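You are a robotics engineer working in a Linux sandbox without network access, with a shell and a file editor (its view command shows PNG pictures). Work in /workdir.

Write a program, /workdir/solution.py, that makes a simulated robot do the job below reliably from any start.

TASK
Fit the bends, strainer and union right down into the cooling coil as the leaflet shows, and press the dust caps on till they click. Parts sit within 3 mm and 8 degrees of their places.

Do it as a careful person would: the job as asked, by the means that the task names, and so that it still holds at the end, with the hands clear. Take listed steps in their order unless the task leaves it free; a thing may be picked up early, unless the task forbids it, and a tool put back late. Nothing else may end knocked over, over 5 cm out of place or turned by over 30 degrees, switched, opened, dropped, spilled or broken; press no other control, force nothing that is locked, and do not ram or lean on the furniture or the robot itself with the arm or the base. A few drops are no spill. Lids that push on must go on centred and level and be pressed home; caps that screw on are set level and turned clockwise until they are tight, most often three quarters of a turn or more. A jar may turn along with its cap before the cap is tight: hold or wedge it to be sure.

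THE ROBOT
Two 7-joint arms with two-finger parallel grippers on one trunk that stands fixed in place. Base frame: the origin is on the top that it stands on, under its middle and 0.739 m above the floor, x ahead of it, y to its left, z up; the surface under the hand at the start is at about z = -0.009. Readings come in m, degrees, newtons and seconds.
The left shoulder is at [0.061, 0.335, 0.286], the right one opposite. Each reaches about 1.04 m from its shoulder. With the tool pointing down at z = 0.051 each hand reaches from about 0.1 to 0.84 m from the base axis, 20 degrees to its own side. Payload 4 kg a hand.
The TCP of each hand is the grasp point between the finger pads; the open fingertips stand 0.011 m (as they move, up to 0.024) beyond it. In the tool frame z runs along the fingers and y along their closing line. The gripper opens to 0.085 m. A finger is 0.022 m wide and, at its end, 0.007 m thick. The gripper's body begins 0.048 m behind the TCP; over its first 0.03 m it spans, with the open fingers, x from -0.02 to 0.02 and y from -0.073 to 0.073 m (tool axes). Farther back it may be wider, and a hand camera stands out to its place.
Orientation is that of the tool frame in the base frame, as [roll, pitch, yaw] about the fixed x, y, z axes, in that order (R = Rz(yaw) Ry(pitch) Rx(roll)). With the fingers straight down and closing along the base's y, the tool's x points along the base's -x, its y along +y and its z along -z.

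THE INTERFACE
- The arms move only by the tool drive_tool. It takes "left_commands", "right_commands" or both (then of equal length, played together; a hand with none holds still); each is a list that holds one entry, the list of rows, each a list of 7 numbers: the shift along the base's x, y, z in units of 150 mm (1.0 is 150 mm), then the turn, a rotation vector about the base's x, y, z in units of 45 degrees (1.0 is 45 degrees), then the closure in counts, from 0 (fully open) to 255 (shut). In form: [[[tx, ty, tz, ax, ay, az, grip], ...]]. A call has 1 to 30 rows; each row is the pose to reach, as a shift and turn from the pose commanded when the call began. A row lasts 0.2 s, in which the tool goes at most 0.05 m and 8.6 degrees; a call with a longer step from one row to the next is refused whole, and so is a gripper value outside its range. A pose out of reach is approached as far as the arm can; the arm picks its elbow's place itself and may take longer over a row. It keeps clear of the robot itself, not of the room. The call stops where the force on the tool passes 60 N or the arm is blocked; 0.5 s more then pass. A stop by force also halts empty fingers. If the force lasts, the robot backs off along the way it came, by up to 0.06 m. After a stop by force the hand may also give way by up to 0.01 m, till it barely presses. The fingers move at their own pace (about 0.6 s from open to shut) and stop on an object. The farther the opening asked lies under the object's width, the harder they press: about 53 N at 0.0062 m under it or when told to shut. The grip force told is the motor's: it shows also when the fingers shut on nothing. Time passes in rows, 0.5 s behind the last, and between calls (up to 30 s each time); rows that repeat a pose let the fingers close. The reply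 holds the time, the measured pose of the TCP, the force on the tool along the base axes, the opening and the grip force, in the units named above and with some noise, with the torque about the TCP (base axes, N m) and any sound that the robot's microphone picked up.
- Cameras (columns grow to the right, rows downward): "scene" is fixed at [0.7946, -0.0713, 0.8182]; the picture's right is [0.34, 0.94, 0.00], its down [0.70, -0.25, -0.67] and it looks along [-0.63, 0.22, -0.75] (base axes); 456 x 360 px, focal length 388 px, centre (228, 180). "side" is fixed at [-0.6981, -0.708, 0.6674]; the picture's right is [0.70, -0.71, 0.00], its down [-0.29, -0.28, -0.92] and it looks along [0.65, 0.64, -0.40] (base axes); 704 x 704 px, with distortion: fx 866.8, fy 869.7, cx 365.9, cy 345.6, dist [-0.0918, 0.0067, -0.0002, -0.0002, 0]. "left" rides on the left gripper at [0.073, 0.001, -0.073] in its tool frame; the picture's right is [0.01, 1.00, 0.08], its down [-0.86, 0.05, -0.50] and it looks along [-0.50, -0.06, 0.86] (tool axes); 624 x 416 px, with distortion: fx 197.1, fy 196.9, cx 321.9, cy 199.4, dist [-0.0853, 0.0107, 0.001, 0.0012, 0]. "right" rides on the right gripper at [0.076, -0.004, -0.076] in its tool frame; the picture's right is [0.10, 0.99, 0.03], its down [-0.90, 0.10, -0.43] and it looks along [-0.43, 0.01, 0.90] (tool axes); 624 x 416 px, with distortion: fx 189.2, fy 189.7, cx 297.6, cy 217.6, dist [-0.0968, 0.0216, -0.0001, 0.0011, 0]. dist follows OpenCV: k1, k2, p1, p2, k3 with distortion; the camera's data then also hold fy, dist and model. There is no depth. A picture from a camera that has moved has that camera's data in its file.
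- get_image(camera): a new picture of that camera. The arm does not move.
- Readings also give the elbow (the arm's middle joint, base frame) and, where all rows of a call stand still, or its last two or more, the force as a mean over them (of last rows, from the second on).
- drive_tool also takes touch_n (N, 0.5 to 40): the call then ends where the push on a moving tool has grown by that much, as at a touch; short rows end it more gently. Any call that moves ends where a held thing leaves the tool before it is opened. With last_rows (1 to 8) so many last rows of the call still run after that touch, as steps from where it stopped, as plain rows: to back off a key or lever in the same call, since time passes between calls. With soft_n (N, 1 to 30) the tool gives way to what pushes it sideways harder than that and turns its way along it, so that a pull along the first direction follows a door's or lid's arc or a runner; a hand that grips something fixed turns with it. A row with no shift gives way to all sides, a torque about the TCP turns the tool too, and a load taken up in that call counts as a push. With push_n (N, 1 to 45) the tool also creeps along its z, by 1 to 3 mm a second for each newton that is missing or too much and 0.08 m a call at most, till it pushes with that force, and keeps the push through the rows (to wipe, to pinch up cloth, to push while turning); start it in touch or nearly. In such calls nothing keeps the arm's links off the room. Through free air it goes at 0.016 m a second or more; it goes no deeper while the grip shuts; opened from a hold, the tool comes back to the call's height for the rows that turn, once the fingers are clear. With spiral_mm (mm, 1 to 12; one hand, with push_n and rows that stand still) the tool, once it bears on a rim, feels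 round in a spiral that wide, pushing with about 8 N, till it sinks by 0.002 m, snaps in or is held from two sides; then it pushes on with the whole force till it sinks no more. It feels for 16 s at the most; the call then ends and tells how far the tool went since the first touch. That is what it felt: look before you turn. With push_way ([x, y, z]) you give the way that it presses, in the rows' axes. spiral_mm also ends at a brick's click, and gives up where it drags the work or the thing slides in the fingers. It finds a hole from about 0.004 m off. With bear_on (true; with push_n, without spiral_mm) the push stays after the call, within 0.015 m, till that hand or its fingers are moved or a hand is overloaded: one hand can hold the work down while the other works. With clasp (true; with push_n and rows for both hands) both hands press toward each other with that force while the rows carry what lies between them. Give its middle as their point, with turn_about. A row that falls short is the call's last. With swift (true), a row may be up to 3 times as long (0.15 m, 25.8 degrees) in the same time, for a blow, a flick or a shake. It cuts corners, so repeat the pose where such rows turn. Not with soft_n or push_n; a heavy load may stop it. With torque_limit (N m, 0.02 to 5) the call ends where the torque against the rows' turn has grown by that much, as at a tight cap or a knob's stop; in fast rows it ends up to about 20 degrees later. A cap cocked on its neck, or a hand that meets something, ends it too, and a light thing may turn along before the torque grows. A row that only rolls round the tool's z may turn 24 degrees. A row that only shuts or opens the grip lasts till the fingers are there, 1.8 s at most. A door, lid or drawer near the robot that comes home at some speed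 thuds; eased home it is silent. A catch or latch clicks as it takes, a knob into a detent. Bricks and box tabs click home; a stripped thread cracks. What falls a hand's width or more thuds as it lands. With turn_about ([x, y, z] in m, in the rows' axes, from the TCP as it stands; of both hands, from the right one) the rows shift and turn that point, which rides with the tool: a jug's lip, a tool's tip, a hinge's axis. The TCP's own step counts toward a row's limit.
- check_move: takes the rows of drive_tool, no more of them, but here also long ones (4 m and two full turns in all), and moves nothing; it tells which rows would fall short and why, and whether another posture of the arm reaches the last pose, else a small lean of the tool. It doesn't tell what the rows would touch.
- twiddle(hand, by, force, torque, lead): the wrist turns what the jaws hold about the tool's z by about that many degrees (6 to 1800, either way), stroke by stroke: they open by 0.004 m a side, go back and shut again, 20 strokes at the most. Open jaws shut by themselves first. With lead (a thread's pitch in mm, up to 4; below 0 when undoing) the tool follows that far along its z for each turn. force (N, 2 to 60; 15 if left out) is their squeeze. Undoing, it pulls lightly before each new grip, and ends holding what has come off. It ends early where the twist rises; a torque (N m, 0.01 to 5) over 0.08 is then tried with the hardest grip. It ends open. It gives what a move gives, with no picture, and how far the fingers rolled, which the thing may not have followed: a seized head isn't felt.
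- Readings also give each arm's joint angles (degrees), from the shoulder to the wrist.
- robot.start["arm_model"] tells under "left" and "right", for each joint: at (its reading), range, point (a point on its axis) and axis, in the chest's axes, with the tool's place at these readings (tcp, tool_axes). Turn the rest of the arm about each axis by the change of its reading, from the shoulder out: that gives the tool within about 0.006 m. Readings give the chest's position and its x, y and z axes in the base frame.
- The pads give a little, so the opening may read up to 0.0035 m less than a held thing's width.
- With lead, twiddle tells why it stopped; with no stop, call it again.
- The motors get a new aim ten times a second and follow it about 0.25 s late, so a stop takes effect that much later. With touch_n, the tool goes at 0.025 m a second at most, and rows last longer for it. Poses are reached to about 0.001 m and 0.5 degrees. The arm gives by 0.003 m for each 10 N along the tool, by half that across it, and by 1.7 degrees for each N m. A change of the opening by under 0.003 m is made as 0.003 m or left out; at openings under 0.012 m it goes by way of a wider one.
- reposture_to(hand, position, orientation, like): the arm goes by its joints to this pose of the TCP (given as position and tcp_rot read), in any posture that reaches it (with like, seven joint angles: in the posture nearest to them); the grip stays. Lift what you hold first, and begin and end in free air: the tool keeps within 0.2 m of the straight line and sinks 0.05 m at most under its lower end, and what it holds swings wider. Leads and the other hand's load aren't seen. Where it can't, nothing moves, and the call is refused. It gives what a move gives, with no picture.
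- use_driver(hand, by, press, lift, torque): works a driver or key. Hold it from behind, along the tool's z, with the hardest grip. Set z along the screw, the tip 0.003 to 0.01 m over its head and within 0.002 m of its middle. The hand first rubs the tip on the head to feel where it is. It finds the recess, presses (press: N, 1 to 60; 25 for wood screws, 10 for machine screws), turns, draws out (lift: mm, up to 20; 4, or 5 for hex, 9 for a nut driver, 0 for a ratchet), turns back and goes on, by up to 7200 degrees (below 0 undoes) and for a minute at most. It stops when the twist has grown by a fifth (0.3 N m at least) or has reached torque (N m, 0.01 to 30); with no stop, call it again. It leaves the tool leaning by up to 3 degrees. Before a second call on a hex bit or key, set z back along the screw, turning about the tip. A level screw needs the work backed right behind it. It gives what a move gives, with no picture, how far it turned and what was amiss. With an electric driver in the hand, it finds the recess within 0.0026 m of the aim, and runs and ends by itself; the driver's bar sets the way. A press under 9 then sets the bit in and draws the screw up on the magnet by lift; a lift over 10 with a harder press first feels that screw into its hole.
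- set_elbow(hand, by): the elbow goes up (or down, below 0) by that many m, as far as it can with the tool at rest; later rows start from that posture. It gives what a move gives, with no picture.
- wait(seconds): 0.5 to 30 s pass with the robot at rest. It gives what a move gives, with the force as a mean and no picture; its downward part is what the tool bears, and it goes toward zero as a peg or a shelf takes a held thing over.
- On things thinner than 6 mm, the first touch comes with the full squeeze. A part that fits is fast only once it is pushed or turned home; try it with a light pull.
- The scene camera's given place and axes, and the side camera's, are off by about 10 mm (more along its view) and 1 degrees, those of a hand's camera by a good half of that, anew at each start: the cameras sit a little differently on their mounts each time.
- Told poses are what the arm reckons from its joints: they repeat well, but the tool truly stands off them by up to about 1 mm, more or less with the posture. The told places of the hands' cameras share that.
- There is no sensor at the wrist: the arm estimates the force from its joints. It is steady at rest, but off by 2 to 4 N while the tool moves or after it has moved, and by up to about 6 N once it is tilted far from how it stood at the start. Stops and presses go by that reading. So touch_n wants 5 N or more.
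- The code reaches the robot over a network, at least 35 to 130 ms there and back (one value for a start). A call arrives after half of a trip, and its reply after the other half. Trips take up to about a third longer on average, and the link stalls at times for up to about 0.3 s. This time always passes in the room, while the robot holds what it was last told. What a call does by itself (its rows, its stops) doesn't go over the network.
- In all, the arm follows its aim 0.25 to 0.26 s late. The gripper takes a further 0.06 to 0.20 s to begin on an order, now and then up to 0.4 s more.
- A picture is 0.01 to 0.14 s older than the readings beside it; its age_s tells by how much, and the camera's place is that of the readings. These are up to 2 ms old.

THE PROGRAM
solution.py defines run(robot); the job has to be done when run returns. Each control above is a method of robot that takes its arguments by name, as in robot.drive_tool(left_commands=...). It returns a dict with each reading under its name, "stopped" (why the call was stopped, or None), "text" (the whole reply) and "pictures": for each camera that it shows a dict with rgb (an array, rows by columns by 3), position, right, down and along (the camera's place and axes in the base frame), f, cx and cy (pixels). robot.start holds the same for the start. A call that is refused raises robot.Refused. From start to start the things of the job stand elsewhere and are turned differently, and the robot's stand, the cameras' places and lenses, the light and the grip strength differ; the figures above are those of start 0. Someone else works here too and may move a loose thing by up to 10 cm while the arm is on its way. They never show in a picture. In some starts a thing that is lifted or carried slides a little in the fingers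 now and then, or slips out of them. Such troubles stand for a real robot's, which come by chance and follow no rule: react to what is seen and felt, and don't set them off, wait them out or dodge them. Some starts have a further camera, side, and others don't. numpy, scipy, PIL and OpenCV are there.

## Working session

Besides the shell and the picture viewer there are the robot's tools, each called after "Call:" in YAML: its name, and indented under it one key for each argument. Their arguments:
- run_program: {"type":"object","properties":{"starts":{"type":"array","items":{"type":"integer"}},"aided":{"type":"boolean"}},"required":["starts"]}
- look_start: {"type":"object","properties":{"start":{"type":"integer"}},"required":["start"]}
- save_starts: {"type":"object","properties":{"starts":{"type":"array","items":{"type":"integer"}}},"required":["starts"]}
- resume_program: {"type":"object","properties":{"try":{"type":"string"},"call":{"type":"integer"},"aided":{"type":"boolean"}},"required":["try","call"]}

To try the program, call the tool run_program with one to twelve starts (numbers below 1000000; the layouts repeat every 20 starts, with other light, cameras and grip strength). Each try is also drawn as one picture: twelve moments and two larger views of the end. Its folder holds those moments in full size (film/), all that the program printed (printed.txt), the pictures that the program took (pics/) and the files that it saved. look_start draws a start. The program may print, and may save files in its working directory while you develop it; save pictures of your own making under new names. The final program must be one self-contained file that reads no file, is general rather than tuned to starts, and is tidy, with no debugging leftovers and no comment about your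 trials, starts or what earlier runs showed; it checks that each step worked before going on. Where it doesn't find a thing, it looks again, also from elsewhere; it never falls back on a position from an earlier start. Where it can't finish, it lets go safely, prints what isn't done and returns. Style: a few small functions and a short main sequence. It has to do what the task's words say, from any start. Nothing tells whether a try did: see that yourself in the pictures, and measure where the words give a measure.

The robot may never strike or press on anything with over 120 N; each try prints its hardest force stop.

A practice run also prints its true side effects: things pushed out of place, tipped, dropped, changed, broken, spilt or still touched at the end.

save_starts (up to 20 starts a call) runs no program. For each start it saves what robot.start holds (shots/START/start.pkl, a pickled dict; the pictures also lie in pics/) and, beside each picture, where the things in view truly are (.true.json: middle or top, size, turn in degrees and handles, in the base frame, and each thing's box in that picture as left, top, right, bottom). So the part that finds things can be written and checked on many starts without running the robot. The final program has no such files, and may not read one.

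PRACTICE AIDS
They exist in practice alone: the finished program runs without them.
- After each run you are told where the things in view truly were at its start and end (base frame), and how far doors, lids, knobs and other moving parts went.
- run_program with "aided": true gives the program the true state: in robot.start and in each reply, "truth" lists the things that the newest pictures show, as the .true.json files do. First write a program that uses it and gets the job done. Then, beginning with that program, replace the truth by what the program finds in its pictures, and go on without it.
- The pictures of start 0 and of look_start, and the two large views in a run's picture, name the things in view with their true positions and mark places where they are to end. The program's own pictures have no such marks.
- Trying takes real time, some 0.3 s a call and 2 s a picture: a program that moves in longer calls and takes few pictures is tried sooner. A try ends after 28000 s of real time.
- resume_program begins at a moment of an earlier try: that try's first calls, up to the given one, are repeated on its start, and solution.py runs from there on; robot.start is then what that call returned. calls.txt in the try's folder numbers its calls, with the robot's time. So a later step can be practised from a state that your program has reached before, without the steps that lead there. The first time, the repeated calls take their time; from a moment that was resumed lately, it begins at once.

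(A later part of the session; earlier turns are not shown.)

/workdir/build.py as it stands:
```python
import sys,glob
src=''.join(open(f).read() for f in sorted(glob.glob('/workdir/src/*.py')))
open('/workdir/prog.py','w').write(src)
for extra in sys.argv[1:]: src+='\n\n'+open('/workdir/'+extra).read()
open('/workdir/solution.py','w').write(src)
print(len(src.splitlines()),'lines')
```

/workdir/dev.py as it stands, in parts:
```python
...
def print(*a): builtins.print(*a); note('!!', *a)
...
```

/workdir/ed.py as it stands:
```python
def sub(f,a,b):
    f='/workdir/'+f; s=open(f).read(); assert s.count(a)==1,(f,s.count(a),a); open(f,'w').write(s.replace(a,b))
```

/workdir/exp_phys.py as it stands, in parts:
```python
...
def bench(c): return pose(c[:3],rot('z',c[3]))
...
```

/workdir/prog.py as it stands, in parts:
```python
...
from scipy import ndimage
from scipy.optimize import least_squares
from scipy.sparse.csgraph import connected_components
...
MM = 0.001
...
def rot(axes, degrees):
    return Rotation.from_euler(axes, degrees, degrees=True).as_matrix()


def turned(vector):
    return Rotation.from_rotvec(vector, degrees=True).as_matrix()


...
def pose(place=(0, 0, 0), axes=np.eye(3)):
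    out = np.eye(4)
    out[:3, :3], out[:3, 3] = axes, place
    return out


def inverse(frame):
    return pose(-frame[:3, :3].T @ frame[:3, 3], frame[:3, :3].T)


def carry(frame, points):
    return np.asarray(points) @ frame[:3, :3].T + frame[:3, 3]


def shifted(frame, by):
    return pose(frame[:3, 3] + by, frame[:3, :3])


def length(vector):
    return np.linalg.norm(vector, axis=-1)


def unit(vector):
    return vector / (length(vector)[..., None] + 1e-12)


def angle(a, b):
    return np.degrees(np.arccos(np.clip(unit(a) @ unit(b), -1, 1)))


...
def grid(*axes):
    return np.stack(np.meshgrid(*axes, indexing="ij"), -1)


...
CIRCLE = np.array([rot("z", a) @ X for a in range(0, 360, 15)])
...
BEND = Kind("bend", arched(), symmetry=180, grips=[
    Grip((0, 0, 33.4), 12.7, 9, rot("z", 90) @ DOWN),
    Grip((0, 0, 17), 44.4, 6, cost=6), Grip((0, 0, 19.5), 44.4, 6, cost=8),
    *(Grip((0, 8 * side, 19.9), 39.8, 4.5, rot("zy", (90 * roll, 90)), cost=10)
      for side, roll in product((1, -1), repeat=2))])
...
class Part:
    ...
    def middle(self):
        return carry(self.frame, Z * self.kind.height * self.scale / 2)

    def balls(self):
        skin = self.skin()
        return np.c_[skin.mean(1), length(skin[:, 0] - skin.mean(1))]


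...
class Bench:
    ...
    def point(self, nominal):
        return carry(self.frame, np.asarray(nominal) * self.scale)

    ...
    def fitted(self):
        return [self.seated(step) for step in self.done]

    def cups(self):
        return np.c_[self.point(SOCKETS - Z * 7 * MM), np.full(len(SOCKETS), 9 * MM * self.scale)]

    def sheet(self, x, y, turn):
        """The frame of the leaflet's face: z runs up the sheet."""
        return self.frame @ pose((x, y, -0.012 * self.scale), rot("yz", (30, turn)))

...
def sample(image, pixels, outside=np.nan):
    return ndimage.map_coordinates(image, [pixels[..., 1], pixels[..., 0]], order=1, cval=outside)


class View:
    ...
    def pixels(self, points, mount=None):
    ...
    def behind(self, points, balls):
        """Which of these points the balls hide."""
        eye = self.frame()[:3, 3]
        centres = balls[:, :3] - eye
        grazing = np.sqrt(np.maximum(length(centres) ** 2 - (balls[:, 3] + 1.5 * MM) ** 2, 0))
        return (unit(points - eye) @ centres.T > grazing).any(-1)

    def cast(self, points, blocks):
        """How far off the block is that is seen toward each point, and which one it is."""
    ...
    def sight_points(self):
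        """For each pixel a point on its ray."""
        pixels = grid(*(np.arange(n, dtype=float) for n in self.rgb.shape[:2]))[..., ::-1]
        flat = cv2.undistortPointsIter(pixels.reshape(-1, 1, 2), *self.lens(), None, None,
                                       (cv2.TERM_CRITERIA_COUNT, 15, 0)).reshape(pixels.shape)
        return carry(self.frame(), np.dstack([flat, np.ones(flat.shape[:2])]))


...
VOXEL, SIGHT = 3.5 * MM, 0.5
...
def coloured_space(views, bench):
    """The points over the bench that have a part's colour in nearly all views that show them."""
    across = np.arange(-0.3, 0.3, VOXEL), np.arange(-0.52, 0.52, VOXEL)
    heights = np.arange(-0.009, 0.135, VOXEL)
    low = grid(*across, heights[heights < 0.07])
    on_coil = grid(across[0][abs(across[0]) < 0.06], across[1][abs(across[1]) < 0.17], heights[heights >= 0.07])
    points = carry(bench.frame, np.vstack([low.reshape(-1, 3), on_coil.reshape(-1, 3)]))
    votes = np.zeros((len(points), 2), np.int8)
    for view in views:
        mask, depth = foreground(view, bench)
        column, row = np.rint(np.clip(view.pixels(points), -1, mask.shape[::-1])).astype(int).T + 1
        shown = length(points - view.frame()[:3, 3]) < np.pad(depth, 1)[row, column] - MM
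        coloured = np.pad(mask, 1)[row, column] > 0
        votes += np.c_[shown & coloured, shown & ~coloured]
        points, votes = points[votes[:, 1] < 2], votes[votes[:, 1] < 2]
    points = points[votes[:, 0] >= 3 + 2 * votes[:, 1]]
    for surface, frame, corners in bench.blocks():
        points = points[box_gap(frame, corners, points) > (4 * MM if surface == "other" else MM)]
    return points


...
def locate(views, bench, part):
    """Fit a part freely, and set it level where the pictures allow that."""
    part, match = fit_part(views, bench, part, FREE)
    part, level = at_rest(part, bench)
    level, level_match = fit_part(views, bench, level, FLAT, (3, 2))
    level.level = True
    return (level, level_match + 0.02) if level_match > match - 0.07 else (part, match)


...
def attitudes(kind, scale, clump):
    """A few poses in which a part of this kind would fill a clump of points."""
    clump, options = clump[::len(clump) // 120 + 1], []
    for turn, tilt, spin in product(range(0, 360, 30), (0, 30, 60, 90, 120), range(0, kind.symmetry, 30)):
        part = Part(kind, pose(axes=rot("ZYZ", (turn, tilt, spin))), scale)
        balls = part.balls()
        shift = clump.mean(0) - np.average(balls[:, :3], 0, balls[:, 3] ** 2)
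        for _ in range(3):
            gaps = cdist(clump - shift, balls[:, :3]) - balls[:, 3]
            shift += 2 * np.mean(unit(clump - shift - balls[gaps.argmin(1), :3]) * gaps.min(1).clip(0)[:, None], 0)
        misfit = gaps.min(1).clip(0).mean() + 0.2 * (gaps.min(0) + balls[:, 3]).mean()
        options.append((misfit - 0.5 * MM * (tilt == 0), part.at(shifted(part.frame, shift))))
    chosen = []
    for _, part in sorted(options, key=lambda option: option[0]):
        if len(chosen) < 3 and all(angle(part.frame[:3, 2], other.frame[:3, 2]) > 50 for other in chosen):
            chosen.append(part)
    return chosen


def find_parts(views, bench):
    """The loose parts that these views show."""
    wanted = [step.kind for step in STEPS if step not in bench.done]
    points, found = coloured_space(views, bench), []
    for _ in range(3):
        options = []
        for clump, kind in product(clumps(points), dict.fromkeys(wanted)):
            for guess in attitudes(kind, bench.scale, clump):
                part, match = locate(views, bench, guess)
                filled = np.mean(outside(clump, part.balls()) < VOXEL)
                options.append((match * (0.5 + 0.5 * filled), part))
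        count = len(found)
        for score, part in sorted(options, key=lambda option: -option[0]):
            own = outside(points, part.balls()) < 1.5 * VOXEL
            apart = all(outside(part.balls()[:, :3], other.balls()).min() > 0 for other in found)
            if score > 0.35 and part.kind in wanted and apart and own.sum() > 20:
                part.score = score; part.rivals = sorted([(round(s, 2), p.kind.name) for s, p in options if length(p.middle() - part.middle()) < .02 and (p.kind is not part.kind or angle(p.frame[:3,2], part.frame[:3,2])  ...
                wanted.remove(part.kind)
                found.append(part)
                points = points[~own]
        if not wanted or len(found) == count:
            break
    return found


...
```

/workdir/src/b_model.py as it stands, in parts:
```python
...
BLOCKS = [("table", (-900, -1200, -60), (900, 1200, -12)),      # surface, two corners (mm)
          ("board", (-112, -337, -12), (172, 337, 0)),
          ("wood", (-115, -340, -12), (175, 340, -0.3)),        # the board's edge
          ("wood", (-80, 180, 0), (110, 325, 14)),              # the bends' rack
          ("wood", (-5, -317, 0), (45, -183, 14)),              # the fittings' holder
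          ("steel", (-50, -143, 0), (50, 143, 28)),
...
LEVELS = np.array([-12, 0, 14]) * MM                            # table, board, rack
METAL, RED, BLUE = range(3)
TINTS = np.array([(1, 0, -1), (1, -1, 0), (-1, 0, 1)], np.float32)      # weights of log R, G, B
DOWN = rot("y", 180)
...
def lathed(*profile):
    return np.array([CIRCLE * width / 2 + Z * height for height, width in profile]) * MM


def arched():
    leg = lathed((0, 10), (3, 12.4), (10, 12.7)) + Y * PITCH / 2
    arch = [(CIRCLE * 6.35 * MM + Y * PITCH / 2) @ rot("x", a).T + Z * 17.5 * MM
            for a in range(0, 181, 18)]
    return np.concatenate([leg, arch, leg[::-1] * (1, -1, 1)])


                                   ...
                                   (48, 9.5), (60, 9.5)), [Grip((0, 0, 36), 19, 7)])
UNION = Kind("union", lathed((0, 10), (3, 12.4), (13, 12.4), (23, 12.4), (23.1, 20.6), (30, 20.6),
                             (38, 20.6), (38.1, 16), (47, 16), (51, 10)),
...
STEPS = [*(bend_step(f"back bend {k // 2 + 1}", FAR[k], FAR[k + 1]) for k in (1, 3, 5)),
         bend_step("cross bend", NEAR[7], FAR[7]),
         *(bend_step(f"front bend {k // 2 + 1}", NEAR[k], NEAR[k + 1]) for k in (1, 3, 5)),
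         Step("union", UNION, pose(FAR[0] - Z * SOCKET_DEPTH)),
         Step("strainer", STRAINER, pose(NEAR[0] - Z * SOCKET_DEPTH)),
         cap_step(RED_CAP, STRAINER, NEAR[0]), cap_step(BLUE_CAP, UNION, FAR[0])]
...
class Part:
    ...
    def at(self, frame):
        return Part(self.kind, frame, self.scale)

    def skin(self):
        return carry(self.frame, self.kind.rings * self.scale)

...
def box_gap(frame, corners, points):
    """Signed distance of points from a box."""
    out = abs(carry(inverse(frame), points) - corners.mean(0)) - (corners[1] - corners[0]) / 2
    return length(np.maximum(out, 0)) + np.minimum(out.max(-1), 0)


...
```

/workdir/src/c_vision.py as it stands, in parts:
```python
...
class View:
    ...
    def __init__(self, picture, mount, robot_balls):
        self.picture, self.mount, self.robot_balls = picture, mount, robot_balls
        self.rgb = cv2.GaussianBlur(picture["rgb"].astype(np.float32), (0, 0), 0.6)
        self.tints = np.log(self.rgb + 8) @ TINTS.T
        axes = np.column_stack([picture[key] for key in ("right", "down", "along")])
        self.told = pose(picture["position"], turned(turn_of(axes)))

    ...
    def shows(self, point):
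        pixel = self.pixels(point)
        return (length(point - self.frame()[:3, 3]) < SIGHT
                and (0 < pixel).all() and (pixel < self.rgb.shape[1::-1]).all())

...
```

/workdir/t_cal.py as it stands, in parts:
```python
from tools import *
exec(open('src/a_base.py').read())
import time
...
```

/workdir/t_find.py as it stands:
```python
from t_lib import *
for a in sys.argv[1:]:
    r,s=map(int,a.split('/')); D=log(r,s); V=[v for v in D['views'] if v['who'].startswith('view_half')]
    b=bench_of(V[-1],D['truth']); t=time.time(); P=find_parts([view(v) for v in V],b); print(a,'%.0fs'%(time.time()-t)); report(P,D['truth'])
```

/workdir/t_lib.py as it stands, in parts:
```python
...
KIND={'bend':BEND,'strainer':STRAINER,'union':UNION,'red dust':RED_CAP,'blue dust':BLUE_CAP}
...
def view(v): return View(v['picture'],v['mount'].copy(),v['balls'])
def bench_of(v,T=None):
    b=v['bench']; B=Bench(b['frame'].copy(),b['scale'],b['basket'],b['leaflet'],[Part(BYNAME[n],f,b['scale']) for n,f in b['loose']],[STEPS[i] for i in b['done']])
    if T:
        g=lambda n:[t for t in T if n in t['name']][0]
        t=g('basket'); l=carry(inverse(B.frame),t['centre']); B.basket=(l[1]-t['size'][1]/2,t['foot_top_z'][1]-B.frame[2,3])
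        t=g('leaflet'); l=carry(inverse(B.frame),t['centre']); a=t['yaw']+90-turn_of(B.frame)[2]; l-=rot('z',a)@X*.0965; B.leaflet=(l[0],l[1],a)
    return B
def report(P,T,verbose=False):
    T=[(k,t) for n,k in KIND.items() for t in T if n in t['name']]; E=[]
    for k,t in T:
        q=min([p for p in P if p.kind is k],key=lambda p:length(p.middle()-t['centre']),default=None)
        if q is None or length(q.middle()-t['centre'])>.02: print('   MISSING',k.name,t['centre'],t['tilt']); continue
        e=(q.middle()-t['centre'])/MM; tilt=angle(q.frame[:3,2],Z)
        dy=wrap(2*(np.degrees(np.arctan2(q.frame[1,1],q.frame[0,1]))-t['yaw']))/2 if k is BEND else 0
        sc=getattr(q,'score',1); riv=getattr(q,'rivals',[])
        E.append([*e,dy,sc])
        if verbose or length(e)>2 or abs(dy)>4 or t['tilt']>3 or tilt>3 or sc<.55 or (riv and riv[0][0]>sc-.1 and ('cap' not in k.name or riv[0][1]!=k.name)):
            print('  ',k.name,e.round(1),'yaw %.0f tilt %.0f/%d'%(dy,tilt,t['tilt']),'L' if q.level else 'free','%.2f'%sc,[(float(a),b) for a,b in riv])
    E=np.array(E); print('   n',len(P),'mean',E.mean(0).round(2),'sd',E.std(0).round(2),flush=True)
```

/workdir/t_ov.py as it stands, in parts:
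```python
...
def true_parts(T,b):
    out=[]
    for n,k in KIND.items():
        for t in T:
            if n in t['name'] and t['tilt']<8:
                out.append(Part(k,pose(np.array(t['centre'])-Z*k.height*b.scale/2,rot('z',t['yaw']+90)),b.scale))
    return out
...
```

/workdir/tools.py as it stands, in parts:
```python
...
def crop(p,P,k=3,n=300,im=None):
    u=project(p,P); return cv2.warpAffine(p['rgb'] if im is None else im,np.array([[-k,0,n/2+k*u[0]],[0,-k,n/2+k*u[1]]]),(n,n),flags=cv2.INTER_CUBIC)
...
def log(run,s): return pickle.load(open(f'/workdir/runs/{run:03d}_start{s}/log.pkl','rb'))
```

```bash
cd /workdir && cat > t_mark.py <<'E'
from t_lib import *
def marks(view,bench):
    points, blocks = view.sight_points(), bench.blocks()
    depth, hit = view.cast(points, blocks)
    covers = np.vstack([view.robot_balls, bench.cups(), *(part.balls() for part in bench.fitted())])
    depth[np.array([view.behind(row, covers) for row in points])] = 0
    surfaces = np.array([surface for surface, _, _ in blocks])
    near = (depth > 0) & (depth < SIGHT)
    T=np.dstack([view.tints,np.log(view.rgb[...,2]+8)])
    usual = np.tile(np.median(T[::4, ::4], (0, 1)), (len(blocks), 1))
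    for surface, sharers in (("table", surfaces), *((s, [s]) for s in ("board", "wood", "steel"))):
        shown = near & (surfaces == surface)[hit]
        if shown.sum() > 300:
            usual[np.isin(surfaces, sharers)] = np.percentile(T[shown], 70, 0)
    ex=T-cv2.dilate(usual[hit].astype(np.float32),np.ones((3,3)))
    m=np.clip(ex[...,:3]/.2-1,-1,1)
    glint=np.clip(ex[...,3]/.15-1,-1,1)
    m[...,0]=np.maximum(m[...,0],np.minimum(glint,cv2.morphologyEx(m[...,0],cv2.MORPH_CLOSE,np.ones((15,15)))))
    m[~near]=0
    return m
if __name__=='__main__':
    ims=[]
    for a in sys.argv[1:]:
        r,s=map(int,a.split('/')); D=log(r,s); V=[v for v in D['views'] if v['who'].startswith('view_half')]
        b=bench_of(V[-1],D['truth'])
        for k in (2,8):
            v=view(V[k]); m=marks(v,b); P=b.point((0,.25 if k>5 else -.25,0))
            ims+=[crop(v.picture,P,2,340),crop(v.picture,P,2,340,np.uint8((m+1)*127))]
    sheet(ims,4,'v/a.png')
E
python3 t_mark.py 8/2 9/1 9/6 9/17
```

```text
(no output)
```

View /workdir/v/a.png

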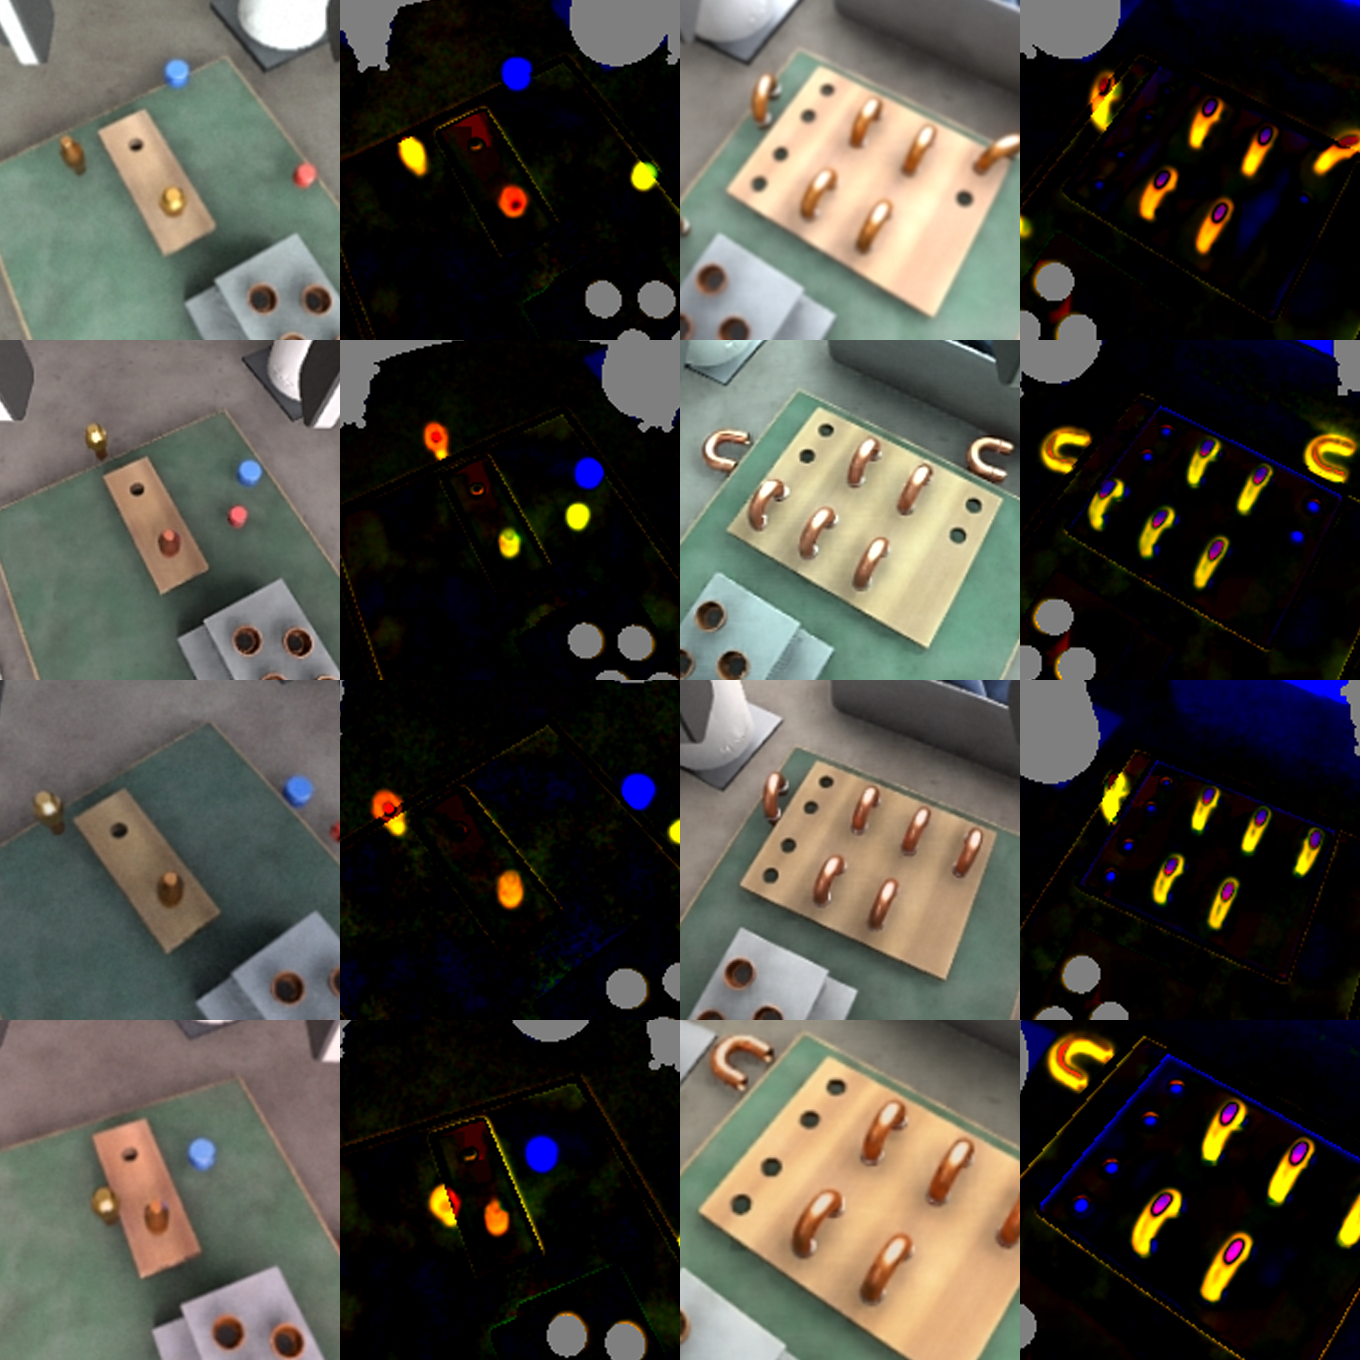

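```bash
cd /workdir && cat > t_hue.py <<'E'
from t_ov import *
for r,s in [(8,2),(8,8)]+[(9,k) for k in (1,3,4,5,6,11,12,14,16,17,19)]:
    D=log(r,s); V=[v for v in D['views'] if v['who'].startswith('view_half')]
    b=bench_of(V[-1],D['truth']); TP=true_parts(D['truth'],b); row=[]
    W=[view(x) for x in V[:6]]
    def ab(v,P):
        px=v.pixels(P); c=np.log(np.stack([sample(v.rgb[...,k],px) for k in range(3)],-1)+8); return np.nanmedian(np.c_[c[:,0]-c[:,1],c[:,1]-c[:,2]],0)
    tab=np.nanmedian([ab(v,b.point([(x,-.42,-.012) for x in np.arange(-.05,.2,.02)])) for v in W],0)
    wood=np.nanmedian([ab(v,b.point([(x,-.25,.014) for x in np.arange(0,.04,.005)])) for v in W],0)
    for p in TP:
        if p.kind is not BEND: row.append('%s %5.2f %5.2f'%(p.kind.name[:3],*(np.nanmedian([ab(v,p.middle()+CIRCLE*.004) for v in W],0)-tab)))
    print('%2d tab %5.2f %5.2f wood %5.2f %5.2f |'%(s,*tab,*(wood-tab)),' | '.join(row))
E
python3 t_hue.py 2>/dev/null
```

```text
 2 tab  0.02  0.08 wood  0.14  0.12 | str  0.32  0.52 | uni  0.28  0.62 | red  0.64 -0.01 | blu -0.48 -0.43
 8 tab  0.00  0.07 wood  0.14  0.13 | str  0.42  0.49 | uni  0.23  0.36 | red  0.66 -0.10 | blu -0.49 -0.39
 1 tab  0.08  0.02 wood  0.16  0.22 | str  0.61  0.30 | uni  0.17  0.66 | red  0.58 -0.05 | blu -0.43 -0.41
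 3 tab -0.02  0.02 wood  0.16  0.21 | str  0.61  0.37 | uni  0.22  0.39 | red  0.66 -0.04 | blu -0.46 -0.35
 4 tab -0.01  0.06 wood  0.18  0.16 | str  0.49  0.60 | uni  0.20  0.66 | red  0.54  0.02 | blu -0.41 -0.46
 5 tab  0.02  0.01 wood  0.20  0.25 | str  0.49  0.64 | uni  0.20  0.71 | red  0.79 -0.12 | blu -0.52 -0.42
 6 tab  0.04  0.00 wood  0.11  0.22 | str  0.44  0.76 | uni  0.18  0.42 | blu -0.50 -0.54
11 tab  0.01 -0.00 wood  0.16  0.18 | str  0.34  0.69 | uni  0.19  0.65 | red  0.61  0.06 | blu -0.35 -0.48
12 tab  0.03 -0.01 wood  0.18  0.19 | str  0.50  0.48 | uni  0.26  0.64 | red  0.63 -0.21 | blu -0.58 -0.26
14 tab  0.12  0.07 wood  0.14  0.32 | str  0.46  0.74 | uni  0.12  0.51 | red  0.66  0.01 | blu -0.43 -0.46
16 tab  0.04  0.03 wood  0.18  0.23 | str  0.40  0.40 | uni  0.21  0.61 | red  0.59  0.02 | blu -0.35 -0.41
17 tab  0.15  0.02 wood  0.22  0.19 | str  0.45  0.74 | uni  0.14  0.58 | red  0.54 -0.05 | blu -0.42 -0.38
19 tab  0.13  0.05 wood  0.16  0.18 | str  0.52  0.83 | uni  0.22  0.90 | red  0.67 -0.09 | blu -0.52 -0.50
```

```bash
cd /workdir && python3 - <<'E'
from ed import sub
sub('src/b_model.py','''TINTS = np.array([(1, 0, -1), (1, -1, 0), (-1, 0, 1)], np.float32)      # weights of log R, G, B''',
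'''TINTS = np.float32([(1, 0, -1), (1, -1.6, 0.6), (-1, 0, 1), (0, 0, 1)])     # of log R, G, B''')
sub('src/b_model.py','METAL, RED, BLUE = range(3)','METAL, RED, BLUE, GLINT = range(4)')
sub('src/b_model.py','("wood", (-5, -317, 0), (45, -183, 14))','("wood", (-6, -318, 0), (46, -182, 14))')
sub('src/b_model.py','leg = lathed((0, 10), (3, 12.4), (10, 12.7))','leg = lathed((0, 10), (3, 12.4), (9, 12.7), (14.5, 12.7))')
sub('src/b_model.py','(0, 10), (3, 12.4), (13, 12.4), (23, 12.4)','(0, 10), (3, 12.4), (15, 12.4), (23, 12.4)')
sub('src/c_vision.py','''        self.tints = np.log(self.rgb + 8) @ TINTS.T
''','')
E
cat > src/c_vision2.py <<'E'

# ---------------------------------------------------------------- finding the parts

VOXEL, SIGHT = 3.5 * MM, 0.5
FREE, FLAT = (10, 10, 10, 20, 20, 20), (10, 10, 0, 0, 0, 20)    # slack of a fit, mm and degrees


class Cutout:
    """A view with a mark for each pixel and tint: 1 a part, -1 the bench, 0 covered."""

    def __init__(self, view, bench, covers=()):
        self.view, self.blocks = view, bench.blocks()
        points = view.sight_points()
        depth, hit = view.cast(points, self.blocks)
        covers = np.vstack([view.robot_balls, bench.cups(),
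                            *(part.balls() for part in [*bench.fitted(), *covers])])
        shown = (depth < SIGHT + 0.1) & ~np.array([view.behind(row, covers) for row in points])
        tints = np.log(view.rgb + 8) @ TINTS.T
        excess = tints - cv2.dilate(self.usual(tints[shown], hit[shown])[hit], np.ones((3, 3)))
        marks = np.clip(excess / np.float32([0.2, 0.2, 0.25, 0.12]) - 1, -1, 1)
        glints = np.minimum(marks[..., GLINT:], cv2.dilate(marks[..., :GLINT], np.ones((9, 9))))
        marks = cv2.morphologyEx(np.maximum(marks[..., :GLINT], glints), cv2.MORPH_CLOSE, np.ones((3, 3)))
        self.marks, self.depth = marks * shown[..., None], np.minimum(depth, SIGHT) * shown

    def usual(self, tints, hit):
        """The tints that each block has in this view."""
        surfaces = np.array([surface for surface, _, _ in self.blocks])
        usual = np.tile(np.median(tints, 0), (len(surfaces), 1))
        for surface in ("table", "board", "wood", "steel"):
            own = (surfaces == surface)[hit]
            if own.sum() > 300:
                usual[(surfaces == surface) | (surface == "table")] = np.percentile(tints[own], 70, 0)
        usual[:, METAL] = np.maximum(usual[:, METAL], usual[surfaces == "board", METAL])
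        usual[:, RED:GLINT] = np.maximum(usual[:, RED:GLINT], usual[surfaces == "table", RED:GLINT])
        return usual

    def read(self, points):
        """The marks at these points; 0 for those that are hidden."""
        column, row = np.rint(np.clip(self.view.pixels(points), -1, self.depth.shape[::-1])).astype(int).T + 1
        shown = length(points - self.view.frame()[:3, 3]) < np.pad(self.depth, 1)[row, column] + MM
        return np.pad(self.marks, ((1, 1), (1, 1), (0, 0)))[row, column] * shown[:, None]

    def shape(self, part):
        """A part's visible skin, drawn large: the drawing, the skin, its cells, a cell's pixel."""
        skin, centres = part.skin(), part.balls()[:, :3]
        sunk = np.any([box_gap(frame, corners, centres) < 0
                       for surface, frame, corners in self.blocks if surface == "wood"], 0)
        skin = skin if sunk.mean() > 0.6 else skin[~sunk]
        pixels = self.view.pixels(skin)
        cell = np.ptp(pixels, axis=(0, 1)).max() / 150
        origin = pixels.min((0, 1)) - 8 * cell
        cells = np.rint((pixels - origin) / cell).astype(np.int32)
        drawing = np.zeros((167, 167), np.float32)
        for rings in zip(cells, cells[1:]):
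            cv2.fillConvexPoly(drawing, cv2.convexHull(np.vstack(rings)), 1)
        return drawing, skin.reshape(-1, 3), cells.reshape(-1, 2), (origin, cell)

    def support(self, part):
        """How much of a part's visible area (mm2) is marked as such, less the rest; that area."""
        drawing, _, _, (origin, cell) = self.shape(part)
        pixels = origin + np.argwhere(drawing[::4, ::4])[:, ::-1] * 4 * cell
        distance = length(part.middle() - self.view.frame()[:3, 3])
        shown = sample(self.depth, pixels, 0) > distance - 0.02
        marks = sample(self.marks[..., part.kind.tint], pixels[shown], 0)
        return np.array([marks.sum(), shown.sum()]) * (4 * cell * distance / self.view.picture["f"] / MM) ** 2

    def edges(self, part, reach):
        """For each point on a part's outline: the edge's offset (pixels), its clearness, and how
        the outline moves as the part shifts (per mm) and turns (per degree)."""
        drawing, skin, cells, _ = self.shape(part)
        column, row = cells.T
        rim = np.flatnonzero(cv2.erode(drawing, np.ones((3, 3)))[row, column] == 0)
        rim = rim[np.unique(cells[rim] // 6, axis=0, return_index=True)[1]]
        slope = np.dstack(np.gradient(cv2.GaussianBlur(drawing, (0, 0), 2.5))[::-1])
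        points, normals = skin[rim], -unit(slope[row[rim], column[rim]])
        pixels, steps = self.view.pixels(points), np.arange(-reach - 1.5, reach + 1.6, 0.25)
        across = pixels[:, None] + normals[:, None] * steps[:, None]
        sums = np.cumsum(sample(self.marks[..., part.kind.tint], across, 0), 1)
        fall = (2 * sums[:, 6:-6] - sums[:, :-12] - sums[:, 12:]) / 12
        best = (fall * (1 - 0.3 * (steps[6:-6] / reach) ** 2)).argmax(1)
        shown = sample(self.depth, across, 0).min(1) > length(points - self.view.frame()[:3, 3]) - 0.015
        shift = ((self.view.pixels(points[:, None] + np.eye(3) * MM) - pixels[:, None]) * normals[:, None]).sum(-1)
        turn = np.radians(np.cross(points - part.middle(), shift)) / MM
        return np.c_[steps[6:-6][best] + 0.125, np.clip(2.5 * fall.max(1) - 0.4, 0, 1), shift, turn][shown]


def coloured_space(cutouts, bench):
    """The points over the bench that have a part's colour in nearly all views that show them."""
    across = np.arange(-0.3, 0.3, VOXEL), np.arange(-0.52, 0.52, VOXEL)
    heights = np.arange(-0.009, 0.135, VOXEL)
    low = grid(*across, heights[heights < 0.07])
    on_coil = grid(across[0][abs(across[0]) < 0.06], across[1][abs(across[1]) < 0.17], heights[heights >= 0.07])
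    points = carry(bench.frame, np.vstack([low.reshape(-1, 3), on_coil.reshape(-1, 3)]))
    votes = np.zeros((len(points), 2), np.int8)
    for cutout in cutouts:
        marks = cutout.read(points).max(1)
        votes += np.c_[marks > 0, marks < -0.5]
        points, votes = points[votes[:, 1] < 2], votes[votes[:, 1] < 2]
    points = points[votes[:, 0] >= 3 + 2 * votes[:, 1]]
    for surface, frame, corners in bench.blocks():
        points = points[box_gap(frame, corners, points) > (4 * MM if surface == "other" else MM)]
    return points


def clumps(points):
    pairs = cKDTree(points).sparse_distance_matrix(cKDTree(points), 1.5 * VOXEL)
    labels = connected_components(pairs)[1]
    return [points[labels == k] for k, size in enumerate(np.bincount(labels)) if 20 < size < 2500]


def fit_part(cutouts, part, slack, reaches=(5, 3, 2, 2)):
    """Move a part within the slack onto its edges."""
    slack = np.r_[slack, 0.3]
    for reach in reaches:
        rows = np.vstack([np.zeros((0, 8)), *(cutout.edges(part, reach) for cutout in cutouts)])
        offsets, weights = rows[:, 0], rows[:, 1]
        terms = np.c_[rows[:, 2:], np.ones(len(rows))] * slack
        for _ in range(5):
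            change = np.linalg.solve(terms.T * weights @ terms + 3 * np.eye(7), terms.T * weights @ offsets)
            weights = rows[:, 1] / (1 + ((terms @ change - offsets) * 3 / reach) ** 2)
        change *= slack
        part = part.moved(change[:3] * MM, turned(change[3:6]))
    return part


def support(cutouts, part):
    """How well the views bear a part out: as an area (mm2) and as a share of its own, -1 to 1."""
    marked, area = np.sum([(0, 1e-6), *(cutout.support(part) for cutout in cutouts)], 0)
    return marked / max(len(cutouts), 1), marked / area


def levelled(part):
    """The part turned the least way so that it stands or lies flat."""
    axes = part.frame[:3, :3]
    flat = axes[:, 0] if part.kind is BEND else unit(np.cross(axes[:, 2], np.cross(Z, axes[:, 2])))
    up = max((axes[:, 2], -axes[:, 2], flat, -flat), key=lambda axis: axis[2])
    return part.moved(0, turned(unit(np.cross(up, Z)) * angle(up, Z)))


def grounded(part, bench):
    """The part set onto the table, board or rack that is under it."""
    x, y, _ = carry(inverse(bench.frame), part.middle()) / bench.scale / MM
    tops = [high[2] for _, low, high in BLOCKS if low[0] < x < high[0] and low[1] < y < high[1]]
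    drops = bench.frame[2, 3] + np.multiply(tops, MM * bench.scale) - part.skin()[..., 2].min()
    return part.moved(Z * min(drops, key=lambda drop: abs(drop + 2 * MM)))


def locate(cutouts, bench, part):
    """Fit a part freely, and set it level where the pictures allow that."""
    free = fit_part(cutouts, part, FREE)
    level = fit_part(cutouts, levelled(free), (10, 10, 10, 0, 0, 20), (3, 2))
    rests = grounded(level, bench)
    rests.level = length(rests.middle() - level.middle()) < 8 * MM
    (area, share), (level_area, level_share) = support(cutouts, free), support(cutouts, level)
    rests.dbg = free.dbg = (round(angle(free.frame[:3,2], Z)), round(share - level_share, 2), round((level.middle() - rests.middle())[2] / MM, 1))
    if rests.level and level_share > share - 0.06:
        return rests, max(area, level_area), level_share
    return free, area, share


def outside(points, balls):
    return (cdist(points, balls[:, :3]) - balls[:, 3]).min(1)


def attitudes(kind, scale, clump):
    """A few poses in which a part of this kind would fill a clump of points."""
    clump, options = clump[::len(clump) // 120 + 1], []
    for turn, tilt, spin in product(range(0, 360, 30), (0, 30, 60, 90, 120), range(0, kind.symmetry, 30)):
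        part = Part(kind, pose(axes=rot("ZYZ", (turn, tilt, spin))), scale)
        balls = part.balls()
        shift = clump.mean(0) - np.average(balls[:, :3], 0, balls[:, 3] ** 2)
        for _ in range(3):
            gaps = cdist(clump - shift, balls[:, :3]) - balls[:, 3]
            shift += 2 * np.mean(unit(clump - shift - balls[gaps.argmin(1), :3]) * gaps.min(1).clip(0)[:, None], 0)
        misfit = gaps.min(1).clip(0).mean() + 0.2 * (gaps.min(0) + balls[:, 3]).mean()
        options.append((misfit - 0.5 * MM * (tilt == 0), part.moved(shift)))
    chosen = []
    for _, part in sorted(options, key=lambda option: option[0]):
        if len(chosen) < 3 and all(angle(part.frame[:3, 2], other.frame[:3, 2]) > 50 for other in chosen):
            chosen.append(part)
    return chosen


def find_parts(views, bench):
    """The loose parts that these views show."""
    cutouts = [Cutout(view, bench) for view in views]
    wanted = [step.kind for step in STEPS if step not in bench.done]
    points, found = coloured_space(cutouts, bench), []
    for _ in range(3):
        options = []
        for clump, kind in product(clumps(points), dict.fromkeys(wanted)):
            near = [cutout for cutout in cutouts if cutout.view.shows(clump.mean(0))]
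            near = sorted(near, key=lambda cutout: length(cutout.view.frame()[:3, 3] - clump.mean(0)))[:6]
            if np.mean([cutout.read(clump)[:, kind.tint] for cutout in near]) > -0.7:
                options += [locate(near, bench, guess) for guess in attitudes(kind, bench.scale, clump)]
        count = len(found)
        for part, area, share in sorted(options, key=lambda option: -option[1]):
            own = outside(points, part.balls()) < 1.5 * VOXEL
            apart = all(outside(part.balls()[:, :3], other.balls()).min() > 0 for other in found)
            if share > 0.3 and part.kind in wanted and apart and own.sum() > 20:
                part.score = share; part.rivals = sorted([(round(a / area, 2), p.kind.name) for p, a, s in options if length(p.middle() - part.middle()) < .02 and (p.kind is not part.kind or angle(p.frame[:3,2], part.frame[:3,2]) > 30)])[::-1][:2]
                wanted.remove(part.kind)
                found.append(part)
                points = points[~own]
        if not wanted or len(found) == count:
            break
    return found
E
python3 - <<'E'
from ed import sub
sub('src/b_model.py','''    def skin(self):
        return carry(self.frame, self.kind.rings''','''    def moved(self, shift, turn=np.eye(3)):
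        """The part shifted, and turned about its middle."""
        return self.at(pose(self.middle() + shift, turn) @ shifted(self.frame, -self.middle()))

    def skin(self):
        return carry(self.frame, self.kind.rings''')
sub('t_lib.py',"""sc<.55 or (riv and riv[0][0]>sc-.1 and ('cap' not in k.name or riv[0][1]!=k.name)):""","""sc<.55 or (riv and riv[0][0]>.85 and ('cap' not in k.name or riv[0][1]!=k.name)):""")
sub('t_lib.py',"[(float(a),b) for a,b in riv])","[(float(a),b) for a,b in riv],[float(x) for x in getattr(q,'dbg',[])])")
E
python3 build.py dev.py && python3 t_find.py 8/2 9/1 9/6
```

```text
1185 lines
8/2 12s
   bend [ 1.5  0.7 -0.2] yaw -0 tilt 0/0 L 0.79 [(0.87, 'bend'), (0.86, 'bend')] [2.0, 0.01, 2.5]
   bend [-0.3  0.8 -0.4] yaw -2 tilt 0/0 L 0.78 [(0.89, 'bend'), (0.86, 'union')] [4.0, 0.0, 1.6]
   bend [-0.2 -0.7 -0.4] yaw -0 tilt 0/0 L 0.67 [(0.93, 'bend'), (0.66, 'bend')] [6.0, -0.02, -1.0]
   MISSING strainer [0.317, -0.275, 0.029] 0
   MISSING union [0.267, -0.201, 0.025] 0
   red cap [ 1.5  0.9 -0.2] yaw 0 tilt 0/0 L 0.84 [(1.21, 'union'), (1.21, 'union')] [7.0, 0.01, 5.3]
   blue cap [-0.7  1.6  2.7] yaw 0 tilt 90/0 L 0.99 [(1.0, 'blue cap'), (1.0, 'blue cap')] [58.0, -0.01, 1.6]
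   n 11 mean [ 0.36 -0.   -0.01 -0.1   0.76] sd [0.71 0.96 0.95 0.72 0.1 ]
9/1 13s
   bend [-1.   0.3 -0.4] yaw -2 tilt 90/91 L 0.82 [(0.44, 'bend'), (0.35, 'union')] [104.0, 0.0, -1.5]
   MISSING bend [0.234, 0.191, 0.026] 0
   bend [ -0.1   0.3 -11.7] yaw -0 tilt 0/0 L 0.56 [(0.86, 'bend'), (0.57, 'bend')] [20.0, -0.01, 6.8]
   bend [ -0.5  -0.7 -11.7] yaw -1 tilt 0/0 L 0.59 [(0.79, 'bend'), (0.58, 'bend')] [23.0, -0.01, 7.1]
   bend [ 0.6  0.7 -0.4] yaw -2 tilt 90/91 L 0.92 [(0.45, 'union'), (0.45, 'bend')] [90.0, 0.0, 0.2]
   MISSING strainer [0.303, -0.212, 0.036] 0
   union [-1.3  0.6 -0.4] yaw 0 tilt 0/0 L 0.94 [(0.93, 'strainer'), (0.39, 'bend')] [0.0, -0.0, 3.7]
   red cap [-0.2  0.5 -0.6] yaw 0 tilt 0/0 L 0.89 [(1.3, 'union'), (1.26, 'union')] [5.0, 0.01, 3.5]
   blue cap [-0.4  0.1  2.3] yaw 0 tilt 90/0 L 0.96 [(1.0, 'blue cap'), (0.9, 'blue cap')] [129.0, -0.02, 0.6]
   n 11 mean [-0.37  0.21 -2.72 -0.73  0.77] sd [0.51 0.42 4.89 0.78 0.15]
9/6 15s
   bend [ 0.4  1.2 -1.1] yaw -2 tilt 0/0 L 0.76 [(0.88, 'union'), (0.87, 'bend')] [6.0, 0.06, -1.5]
   bend [ 1.2 -0.  -0.7] yaw -0 tilt 90/91 L 0.84 [(0.75, 'bend'), (0.56, 'bend')] [94.0, 0.0, -0.2]
   MISSING bend [0.256, 0.25, 0.026] 0
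   MISSING strainer [0.317, -0.149, 0.035] 0
   MISSING union [0.361, -0.246, 0.031] 0
   red cap [ 2.6  1.5 -0.1] yaw 0 tilt 90/90 L 0.92 [(1.0, 'red cap'), (0.97, 'red cap')] [77.0, -0.02, 3.3]
   blue cap [0.6 2.  3. ] yaw 0 tilt 90/0 L 0.96 [(1.0, 'blue cap'), (0.99, 'blue cap')] [128.0, -0.02, 2.1]
   n 11 mean [ 0.97  0.98 -0.41 -0.21  0.79] sd [0.68 0.58 1.33 0.63 0.1 ]
```

```bash
cd /workdir && python3 -c "import scipy; print(scipy.__version__)"; python3 - <<'E'
from ed import sub
sub('src/c_vision2.py','''        marks = np.clip(excess / np.float32([0.2, 0.2, 0.25, 0.12]) - 1, -1, 1)
''','''        halfway = np.maximum(cv2.dilate(excess, np.ones((5, 5))) * 0.45, np.float32([0.18, 0.2, 0.25, 0.12]))
        marks = np.clip(1.5 * (excess / halfway - 1), -1, 1)
''')
sub('src/c_vision2.py','''    tops = [high[2] for _, low, high in BLOCKS if low[0] < x < high[0] and low[1] < y < high[1]]
    drops = bench.frame[2, 3] + np.multiply(tops, MM * bench.scale) - part.skin()[..., 2].min()
    return part.moved(Z * min(drops, key=lambda drop: abs(drop + 2 * MM)))''',
'''    top = max(high[2] for _, low, high in BLOCKS if low[0] < x < high[0] and low[1] < y < high[1])
    drops = bench.frame[2, 3] + np.array([top, min(top, 0)]) * MM * bench.scale - part.skin()[..., 2].min()
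    return part.moved(Z * min(drops, key=lambda drop: abs(drop + 2 * MM)))''')
sub('src/c_vision2.py','"""The part set onto the table, board or rack that is under it."""','"""The part set onto the table, board or rack that is under it, or into the rack\'s holes."""')
s=open('src/c_vision2.py').read(); i=s.index('def find_parts')
s=s[:i]+'''def best_set(options, points, wanted):
    """The wanted parts that together explain most without sharing any point."""
    rows = np.vstack([np.transpose([outside(points, part.balls()) < -MM for part, _ in options]),
                      [[(part.kind is kind) / wanted.count(kind) for part, _ in options] for kind in wanted]])
    chosen = milp([-area for _, area in options], integrality=1, bounds=(0, 1),
                  constraints=(np.unique(rows, axis=0), 0, 1.01)).x
    return [part for (part, _), taken in zip(options, chosen) if taken > 0.5]


def find_parts(views, bench):
    """The loose parts that these views show."""
    cutouts = [Cutout(view, bench) for view in views]
    wanted = [step.kind for step in STEPS if step not in bench.done]
    points = rest = coloured_space(cutouts, bench)
    options, found = [], []
    for _ in range(3):
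        for clump, kind in product(clumps(rest), dict.fromkeys(wanted)):
            near = [cutout for cutout in cutouts if cutout.view.shows(clump.mean(0))]
            near = sorted(near, key=lambda cutout: length(cutout.view.frame()[:3, 3] - clump.mean(0)))[:6]
            if np.mean([cutout.read(clump)[:, kind.tint] for cutout in near]) > -0.7:
                fits = [locate(near, bench, guess) for guess in attitudes(kind, bench.scale, clump)]
                options += [(part, area) for part, area, share in fits if share > 0.3]
                for part, area, share in fits: part.score = share; part.area = area #DBG
        before, found = found, best_set(options, points, wanted) if options else []
        if len(found) in (len(wanted), len(before)):
            break
        rest = points[outside(points, np.vstack([part.balls() for part in found])) > 1.5 * VOXEL]
    for part in found: part.rivals = sorted([(round(a / part.area, 2), p.kind.name) for p, a in options if length(p.middle() - part.middle()) < .02 and (p.kind is not part.kind or angle(p.frame[:3,2], part.frame[:3,2]) > 30)])[::-1][:2] #DBG
    return found
'''
s=s.replace("/ MM, 1))\n    if rests","/ MM, 1)) #DBG\n    if rests")
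open('src/c_vision2.py','w').write(s)
sub('src/a_base.py','import least_squares','import least_squares, milp')
sub('build.py',"open('/workdir/prog.py','w').write(src)\n","open('/workdir/prog.py','w').write(src)\nif not sys.argv[1:]: src=''.join(l for l in src.splitlines(True) if '#DBG' not in l)\n")
E
python3 build.py dev.py && (python3 t_find.py 8/2 9/1 9/6 > /tmp/a & python3 t_find.py 9/3 9/12 9/17 >/tmp/b; wait; cat /tmp/a /tmp/b)
```

```text
1.16.1
1191 lines
8/2 16s
   bend [ 2.   1.  -0.2] yaw 1 tilt 0/0 L 0.53 [(0.72, 'bend'), (0.66, 'bend')] [4.0, -0.02, 2.8]
   bend [-0.4  1.4 -0.2] yaw -2 tilt 0/0 L 0.53 [(0.76, 'bend'), (0.72, 'bend')] [3.0, -0.01, -0.6]
   bend [ 0.   0.3 -0.2] yaw 0 tilt 0/0 L 0.40 [] [20.0, 0.02, -0.7]
   bend [-0.3  0.3 -0.2] yaw -1 tilt 0/0 L 0.40 [(0.77, 'bend')] [61.0, -0.05, -0.5]
   MISSING bend [0.292, 0.27, 0.02] 0
   bend [ 0.   0.6 -0.2] yaw 0 tilt 0/0 L 0.33 [(0.92, 'bend'), (0.83, 'bend')] [25.0, 0.01, 1.4]
   bend [ 0.8  0.7 -0.2] yaw 2 tilt 0/0 L 0.35 [] [39.0, -0.15, 3.9]
   MISSING strainer [0.317, -0.275, 0.029] 0
   MISSING union [0.267, -0.201, 0.025] 0
   n 11 mean [ 0.34  0.83 -0.21  0.07  0.52] sd [0.93 0.41 0.11 1.04 0.19]
9/1 16s
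   bend [-1.   0.8 -0.4] yaw -2 tilt 90/91 L 0.74 [(0.14, 'red cap')] [97.0, 0.02, -0.7]
   MISSING bend [0.234, 0.191, 0.026] 0
   MISSING bend [0.281, 0.19, 0.026] 0
   bend [-0.4 -0.5 -0.5] yaw 0 tilt 0/0 L 0.70 [(0.87, 'bend'), (0.61, 'bend')] [21.0, -0.02, -3.7]
   bend [ 0.5  1.  -0.4] yaw -2 tilt 90/91 L 0.88 [(0.44, 'bend'), (0.4, 'union')] [91.0, 0.0, 0.7]
   MISSING strainer [0.303, -0.212, 0.036] 0
   union [-1.3  1.  -0.4] yaw 0 tilt 0/0 L 0.73 [(0.92, 'strainer')] [1.0, 0.01, 4.7]
   MISSING red cap [0.233, -0.213, 0.015] 0
   n 11 mean [-0.44  0.42 -0.46 -0.71  0.75] sd [0.57 0.56 0.07 0.81 0.09]
9/6 16s
   bend [-1.   4.8 -6.8] yaw 1 tilt 60/0 free 0.65 [(0.95, 'bend'), (0.73, 'strainer')] [60.0, 0.08, -1.6]
   bend [ 1.2  0.1 -0.7] yaw -1 tilt 90/91 L 0.80 [(0.52, 'bend'), (0.39, 'union')] [92.0, 0.0, 0.1]
   bend [ 0.2  1.5 -0.8] yaw -1 tilt 0/0 L 0.65 [(0.86, 'bend'), (0.7, 'bend')] [18.0, 0.02, -1.7]
   MISSING bend [0.343, 0.328, 0.026] 0
   MISSING strainer [0.317, -0.149, 0.035] 0
   MISSING union [0.361, -0.246, 0.031] 0
   red cap [ 2.1  2.2 -0.1] yaw 0 tilt 90/90 L 0.70 [(1.0, 'red cap'), (0.97, 'red cap')] [103.0, -0.02, 3.9]
   blue cap [ 1.2  1.9 -0.2] yaw 0 tilt 0/0 L 0.84 [(0.98, 'blue cap'), (0.98, 'blue cap')] [11.0, 0.01, 5.1]
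   n 11 mean [ 0.77  1.72 -1.37 -0.03  0.7 ] sd [0.85 1.31 2.06 0.42 0.07]
9/3 16s
   bend [ 0.9 -0.7 -6.7] yaw 2 tilt 0/22 L 0.60 [(0.69, 'bend'), (0.64, 'union')] [21.0, -0.03, 5.8]
   bend [ 0.8 -0.  -0.4] yaw 1 tilt 0/0 L 0.70 [(0.87, 'bend'), (0.79, 'bend')] [6.0, -0.02, -4.3]
   MISSING strainer [0.364, -0.101, 0.04] 0
   MISSING union [0.313, -0.23, 0.035] 0
   red cap [ 1.4  0.4 -0.6] yaw 0 tilt 0/0 L 0.81 [(1.13, 'union'), (0.99, 'union')] [6.0, 0.01, 6.0]
   n 11 mean [ 0.33  0.29 -1.16  0.98  0.74] sd [0.67 0.5  1.95 0.77 0.1 ]
9/12 16s
   MISSING bend [0.202, 0.259, 0.027] 0
   bend [-1.4  0.4 -6.6] yaw 0 tilt 0/23 L 0.62 [(0.82, 'bend'), (0.72, 'union')] [21.0, 0.01, 5.1]
   MISSING strainer [0.312, -0.2, 0.036] 0
   MISSING union [0.374, -0.262, 0.032] 0
   n 11 mean [-0.62  0.54 -1.29  0.14  0.76] sd [0.72 0.46 2.02 0.28 0.09]
9/17 15s
   bend [-1.5  0.8 -1.1] yaw -0 tilt 90/91 L 0.86 [(0.48, 'bend'), (0.33, 'union')] [104.0, 0.01, 0.0]
   bend [-1.4  0.6 -0.5] yaw 1 tilt 0/0 L 0.67 [(0.87, 'bend'), (0.69, 'bend')] [6.0, -0.03, -1.5]
   MISSING bend [0.311, 0.347, 0.026] 0
   MISSING strainer [0.237, -0.114, 0.036] 0
   MISSING union [0.264, -0.14, 0.031] 0
   blue cap [-0.6  0.5 -0.5] yaw 0 tilt 180/0 L 0.94 [(1.0, 'blue cap')] [147.0, -0.01, 2.9]
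   n 11 mean [-0.62  0.63 -0.62  0.08  0.75] sd [0.75 0.49 0.2  0.76 0.11]
```

```bash
cd /workdir && cat > t_ov.py <<'E'
from t_lib import *
def true_parts(T,b):
    out=[]
    for n,k in KIND.items():
        for t in T:
            if n in t['name'] and t['tilt']<8:
                out.append(Part(k,pose(np.array(t['centre'])-Z*k.height*b.scale/2,rot('z',t['yaw']+90)),b.scale))
    return out
def overlay(c,part,k=6,n=240,marks=False,at=None):
    v=c.view; u=v.pixels(part.middle() if at is None else at)
    im=v.picture['rgb'] if not marks else np.dstack([np.uint8(127+c.marks[...,part.kind.tint]*127)]*3)
    o=cv2.warpAffine(np.ascontiguousarray(im),np.array([[-k,0,n/2+k*u[0]],[0,-k,n/2+k*u[1]]]),(n,n),flags=cv2.INTER_CUBIC)
    d,_,_,(origin,cell)=c.shape(part)
    for cn in cv2.findContours(np.uint8(d),cv2.RETR_LIST,cv2.CHAIN_APPROX_NONE)[0]:
        for q in cn[::8,0]*cell+origin: cv2.circle(o,tuple(np.rint(n/2-k*(q-u)).astype(int)),1,(0,255,0),-1)
    return o
if __name__=='__main__':
    r,s=map(int,sys.argv[1].split('/')); D=log(r,s); V=[v for v in D['views'] if v['who'].startswith('view_half')]
    b=bench_of(V[-1],D['truth']); W=[Cutout(view(v),b) for v in V]
    ims=[]; TP=true_parts(D['truth'],b)
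    for p in [TP[int(i)] for i in sys.argv[2:]]:
        for v in (W[:4] if p.kind is not BEND else W[6:10]):
            ims+= [overlay(v,p,5,180),overlay(v,p,5,180,True)]
    sheet(ims,8,'v/a.png')
E
python3 t_ov.py 9/1 0 1 5 6 7
```

```text
(no output)
```

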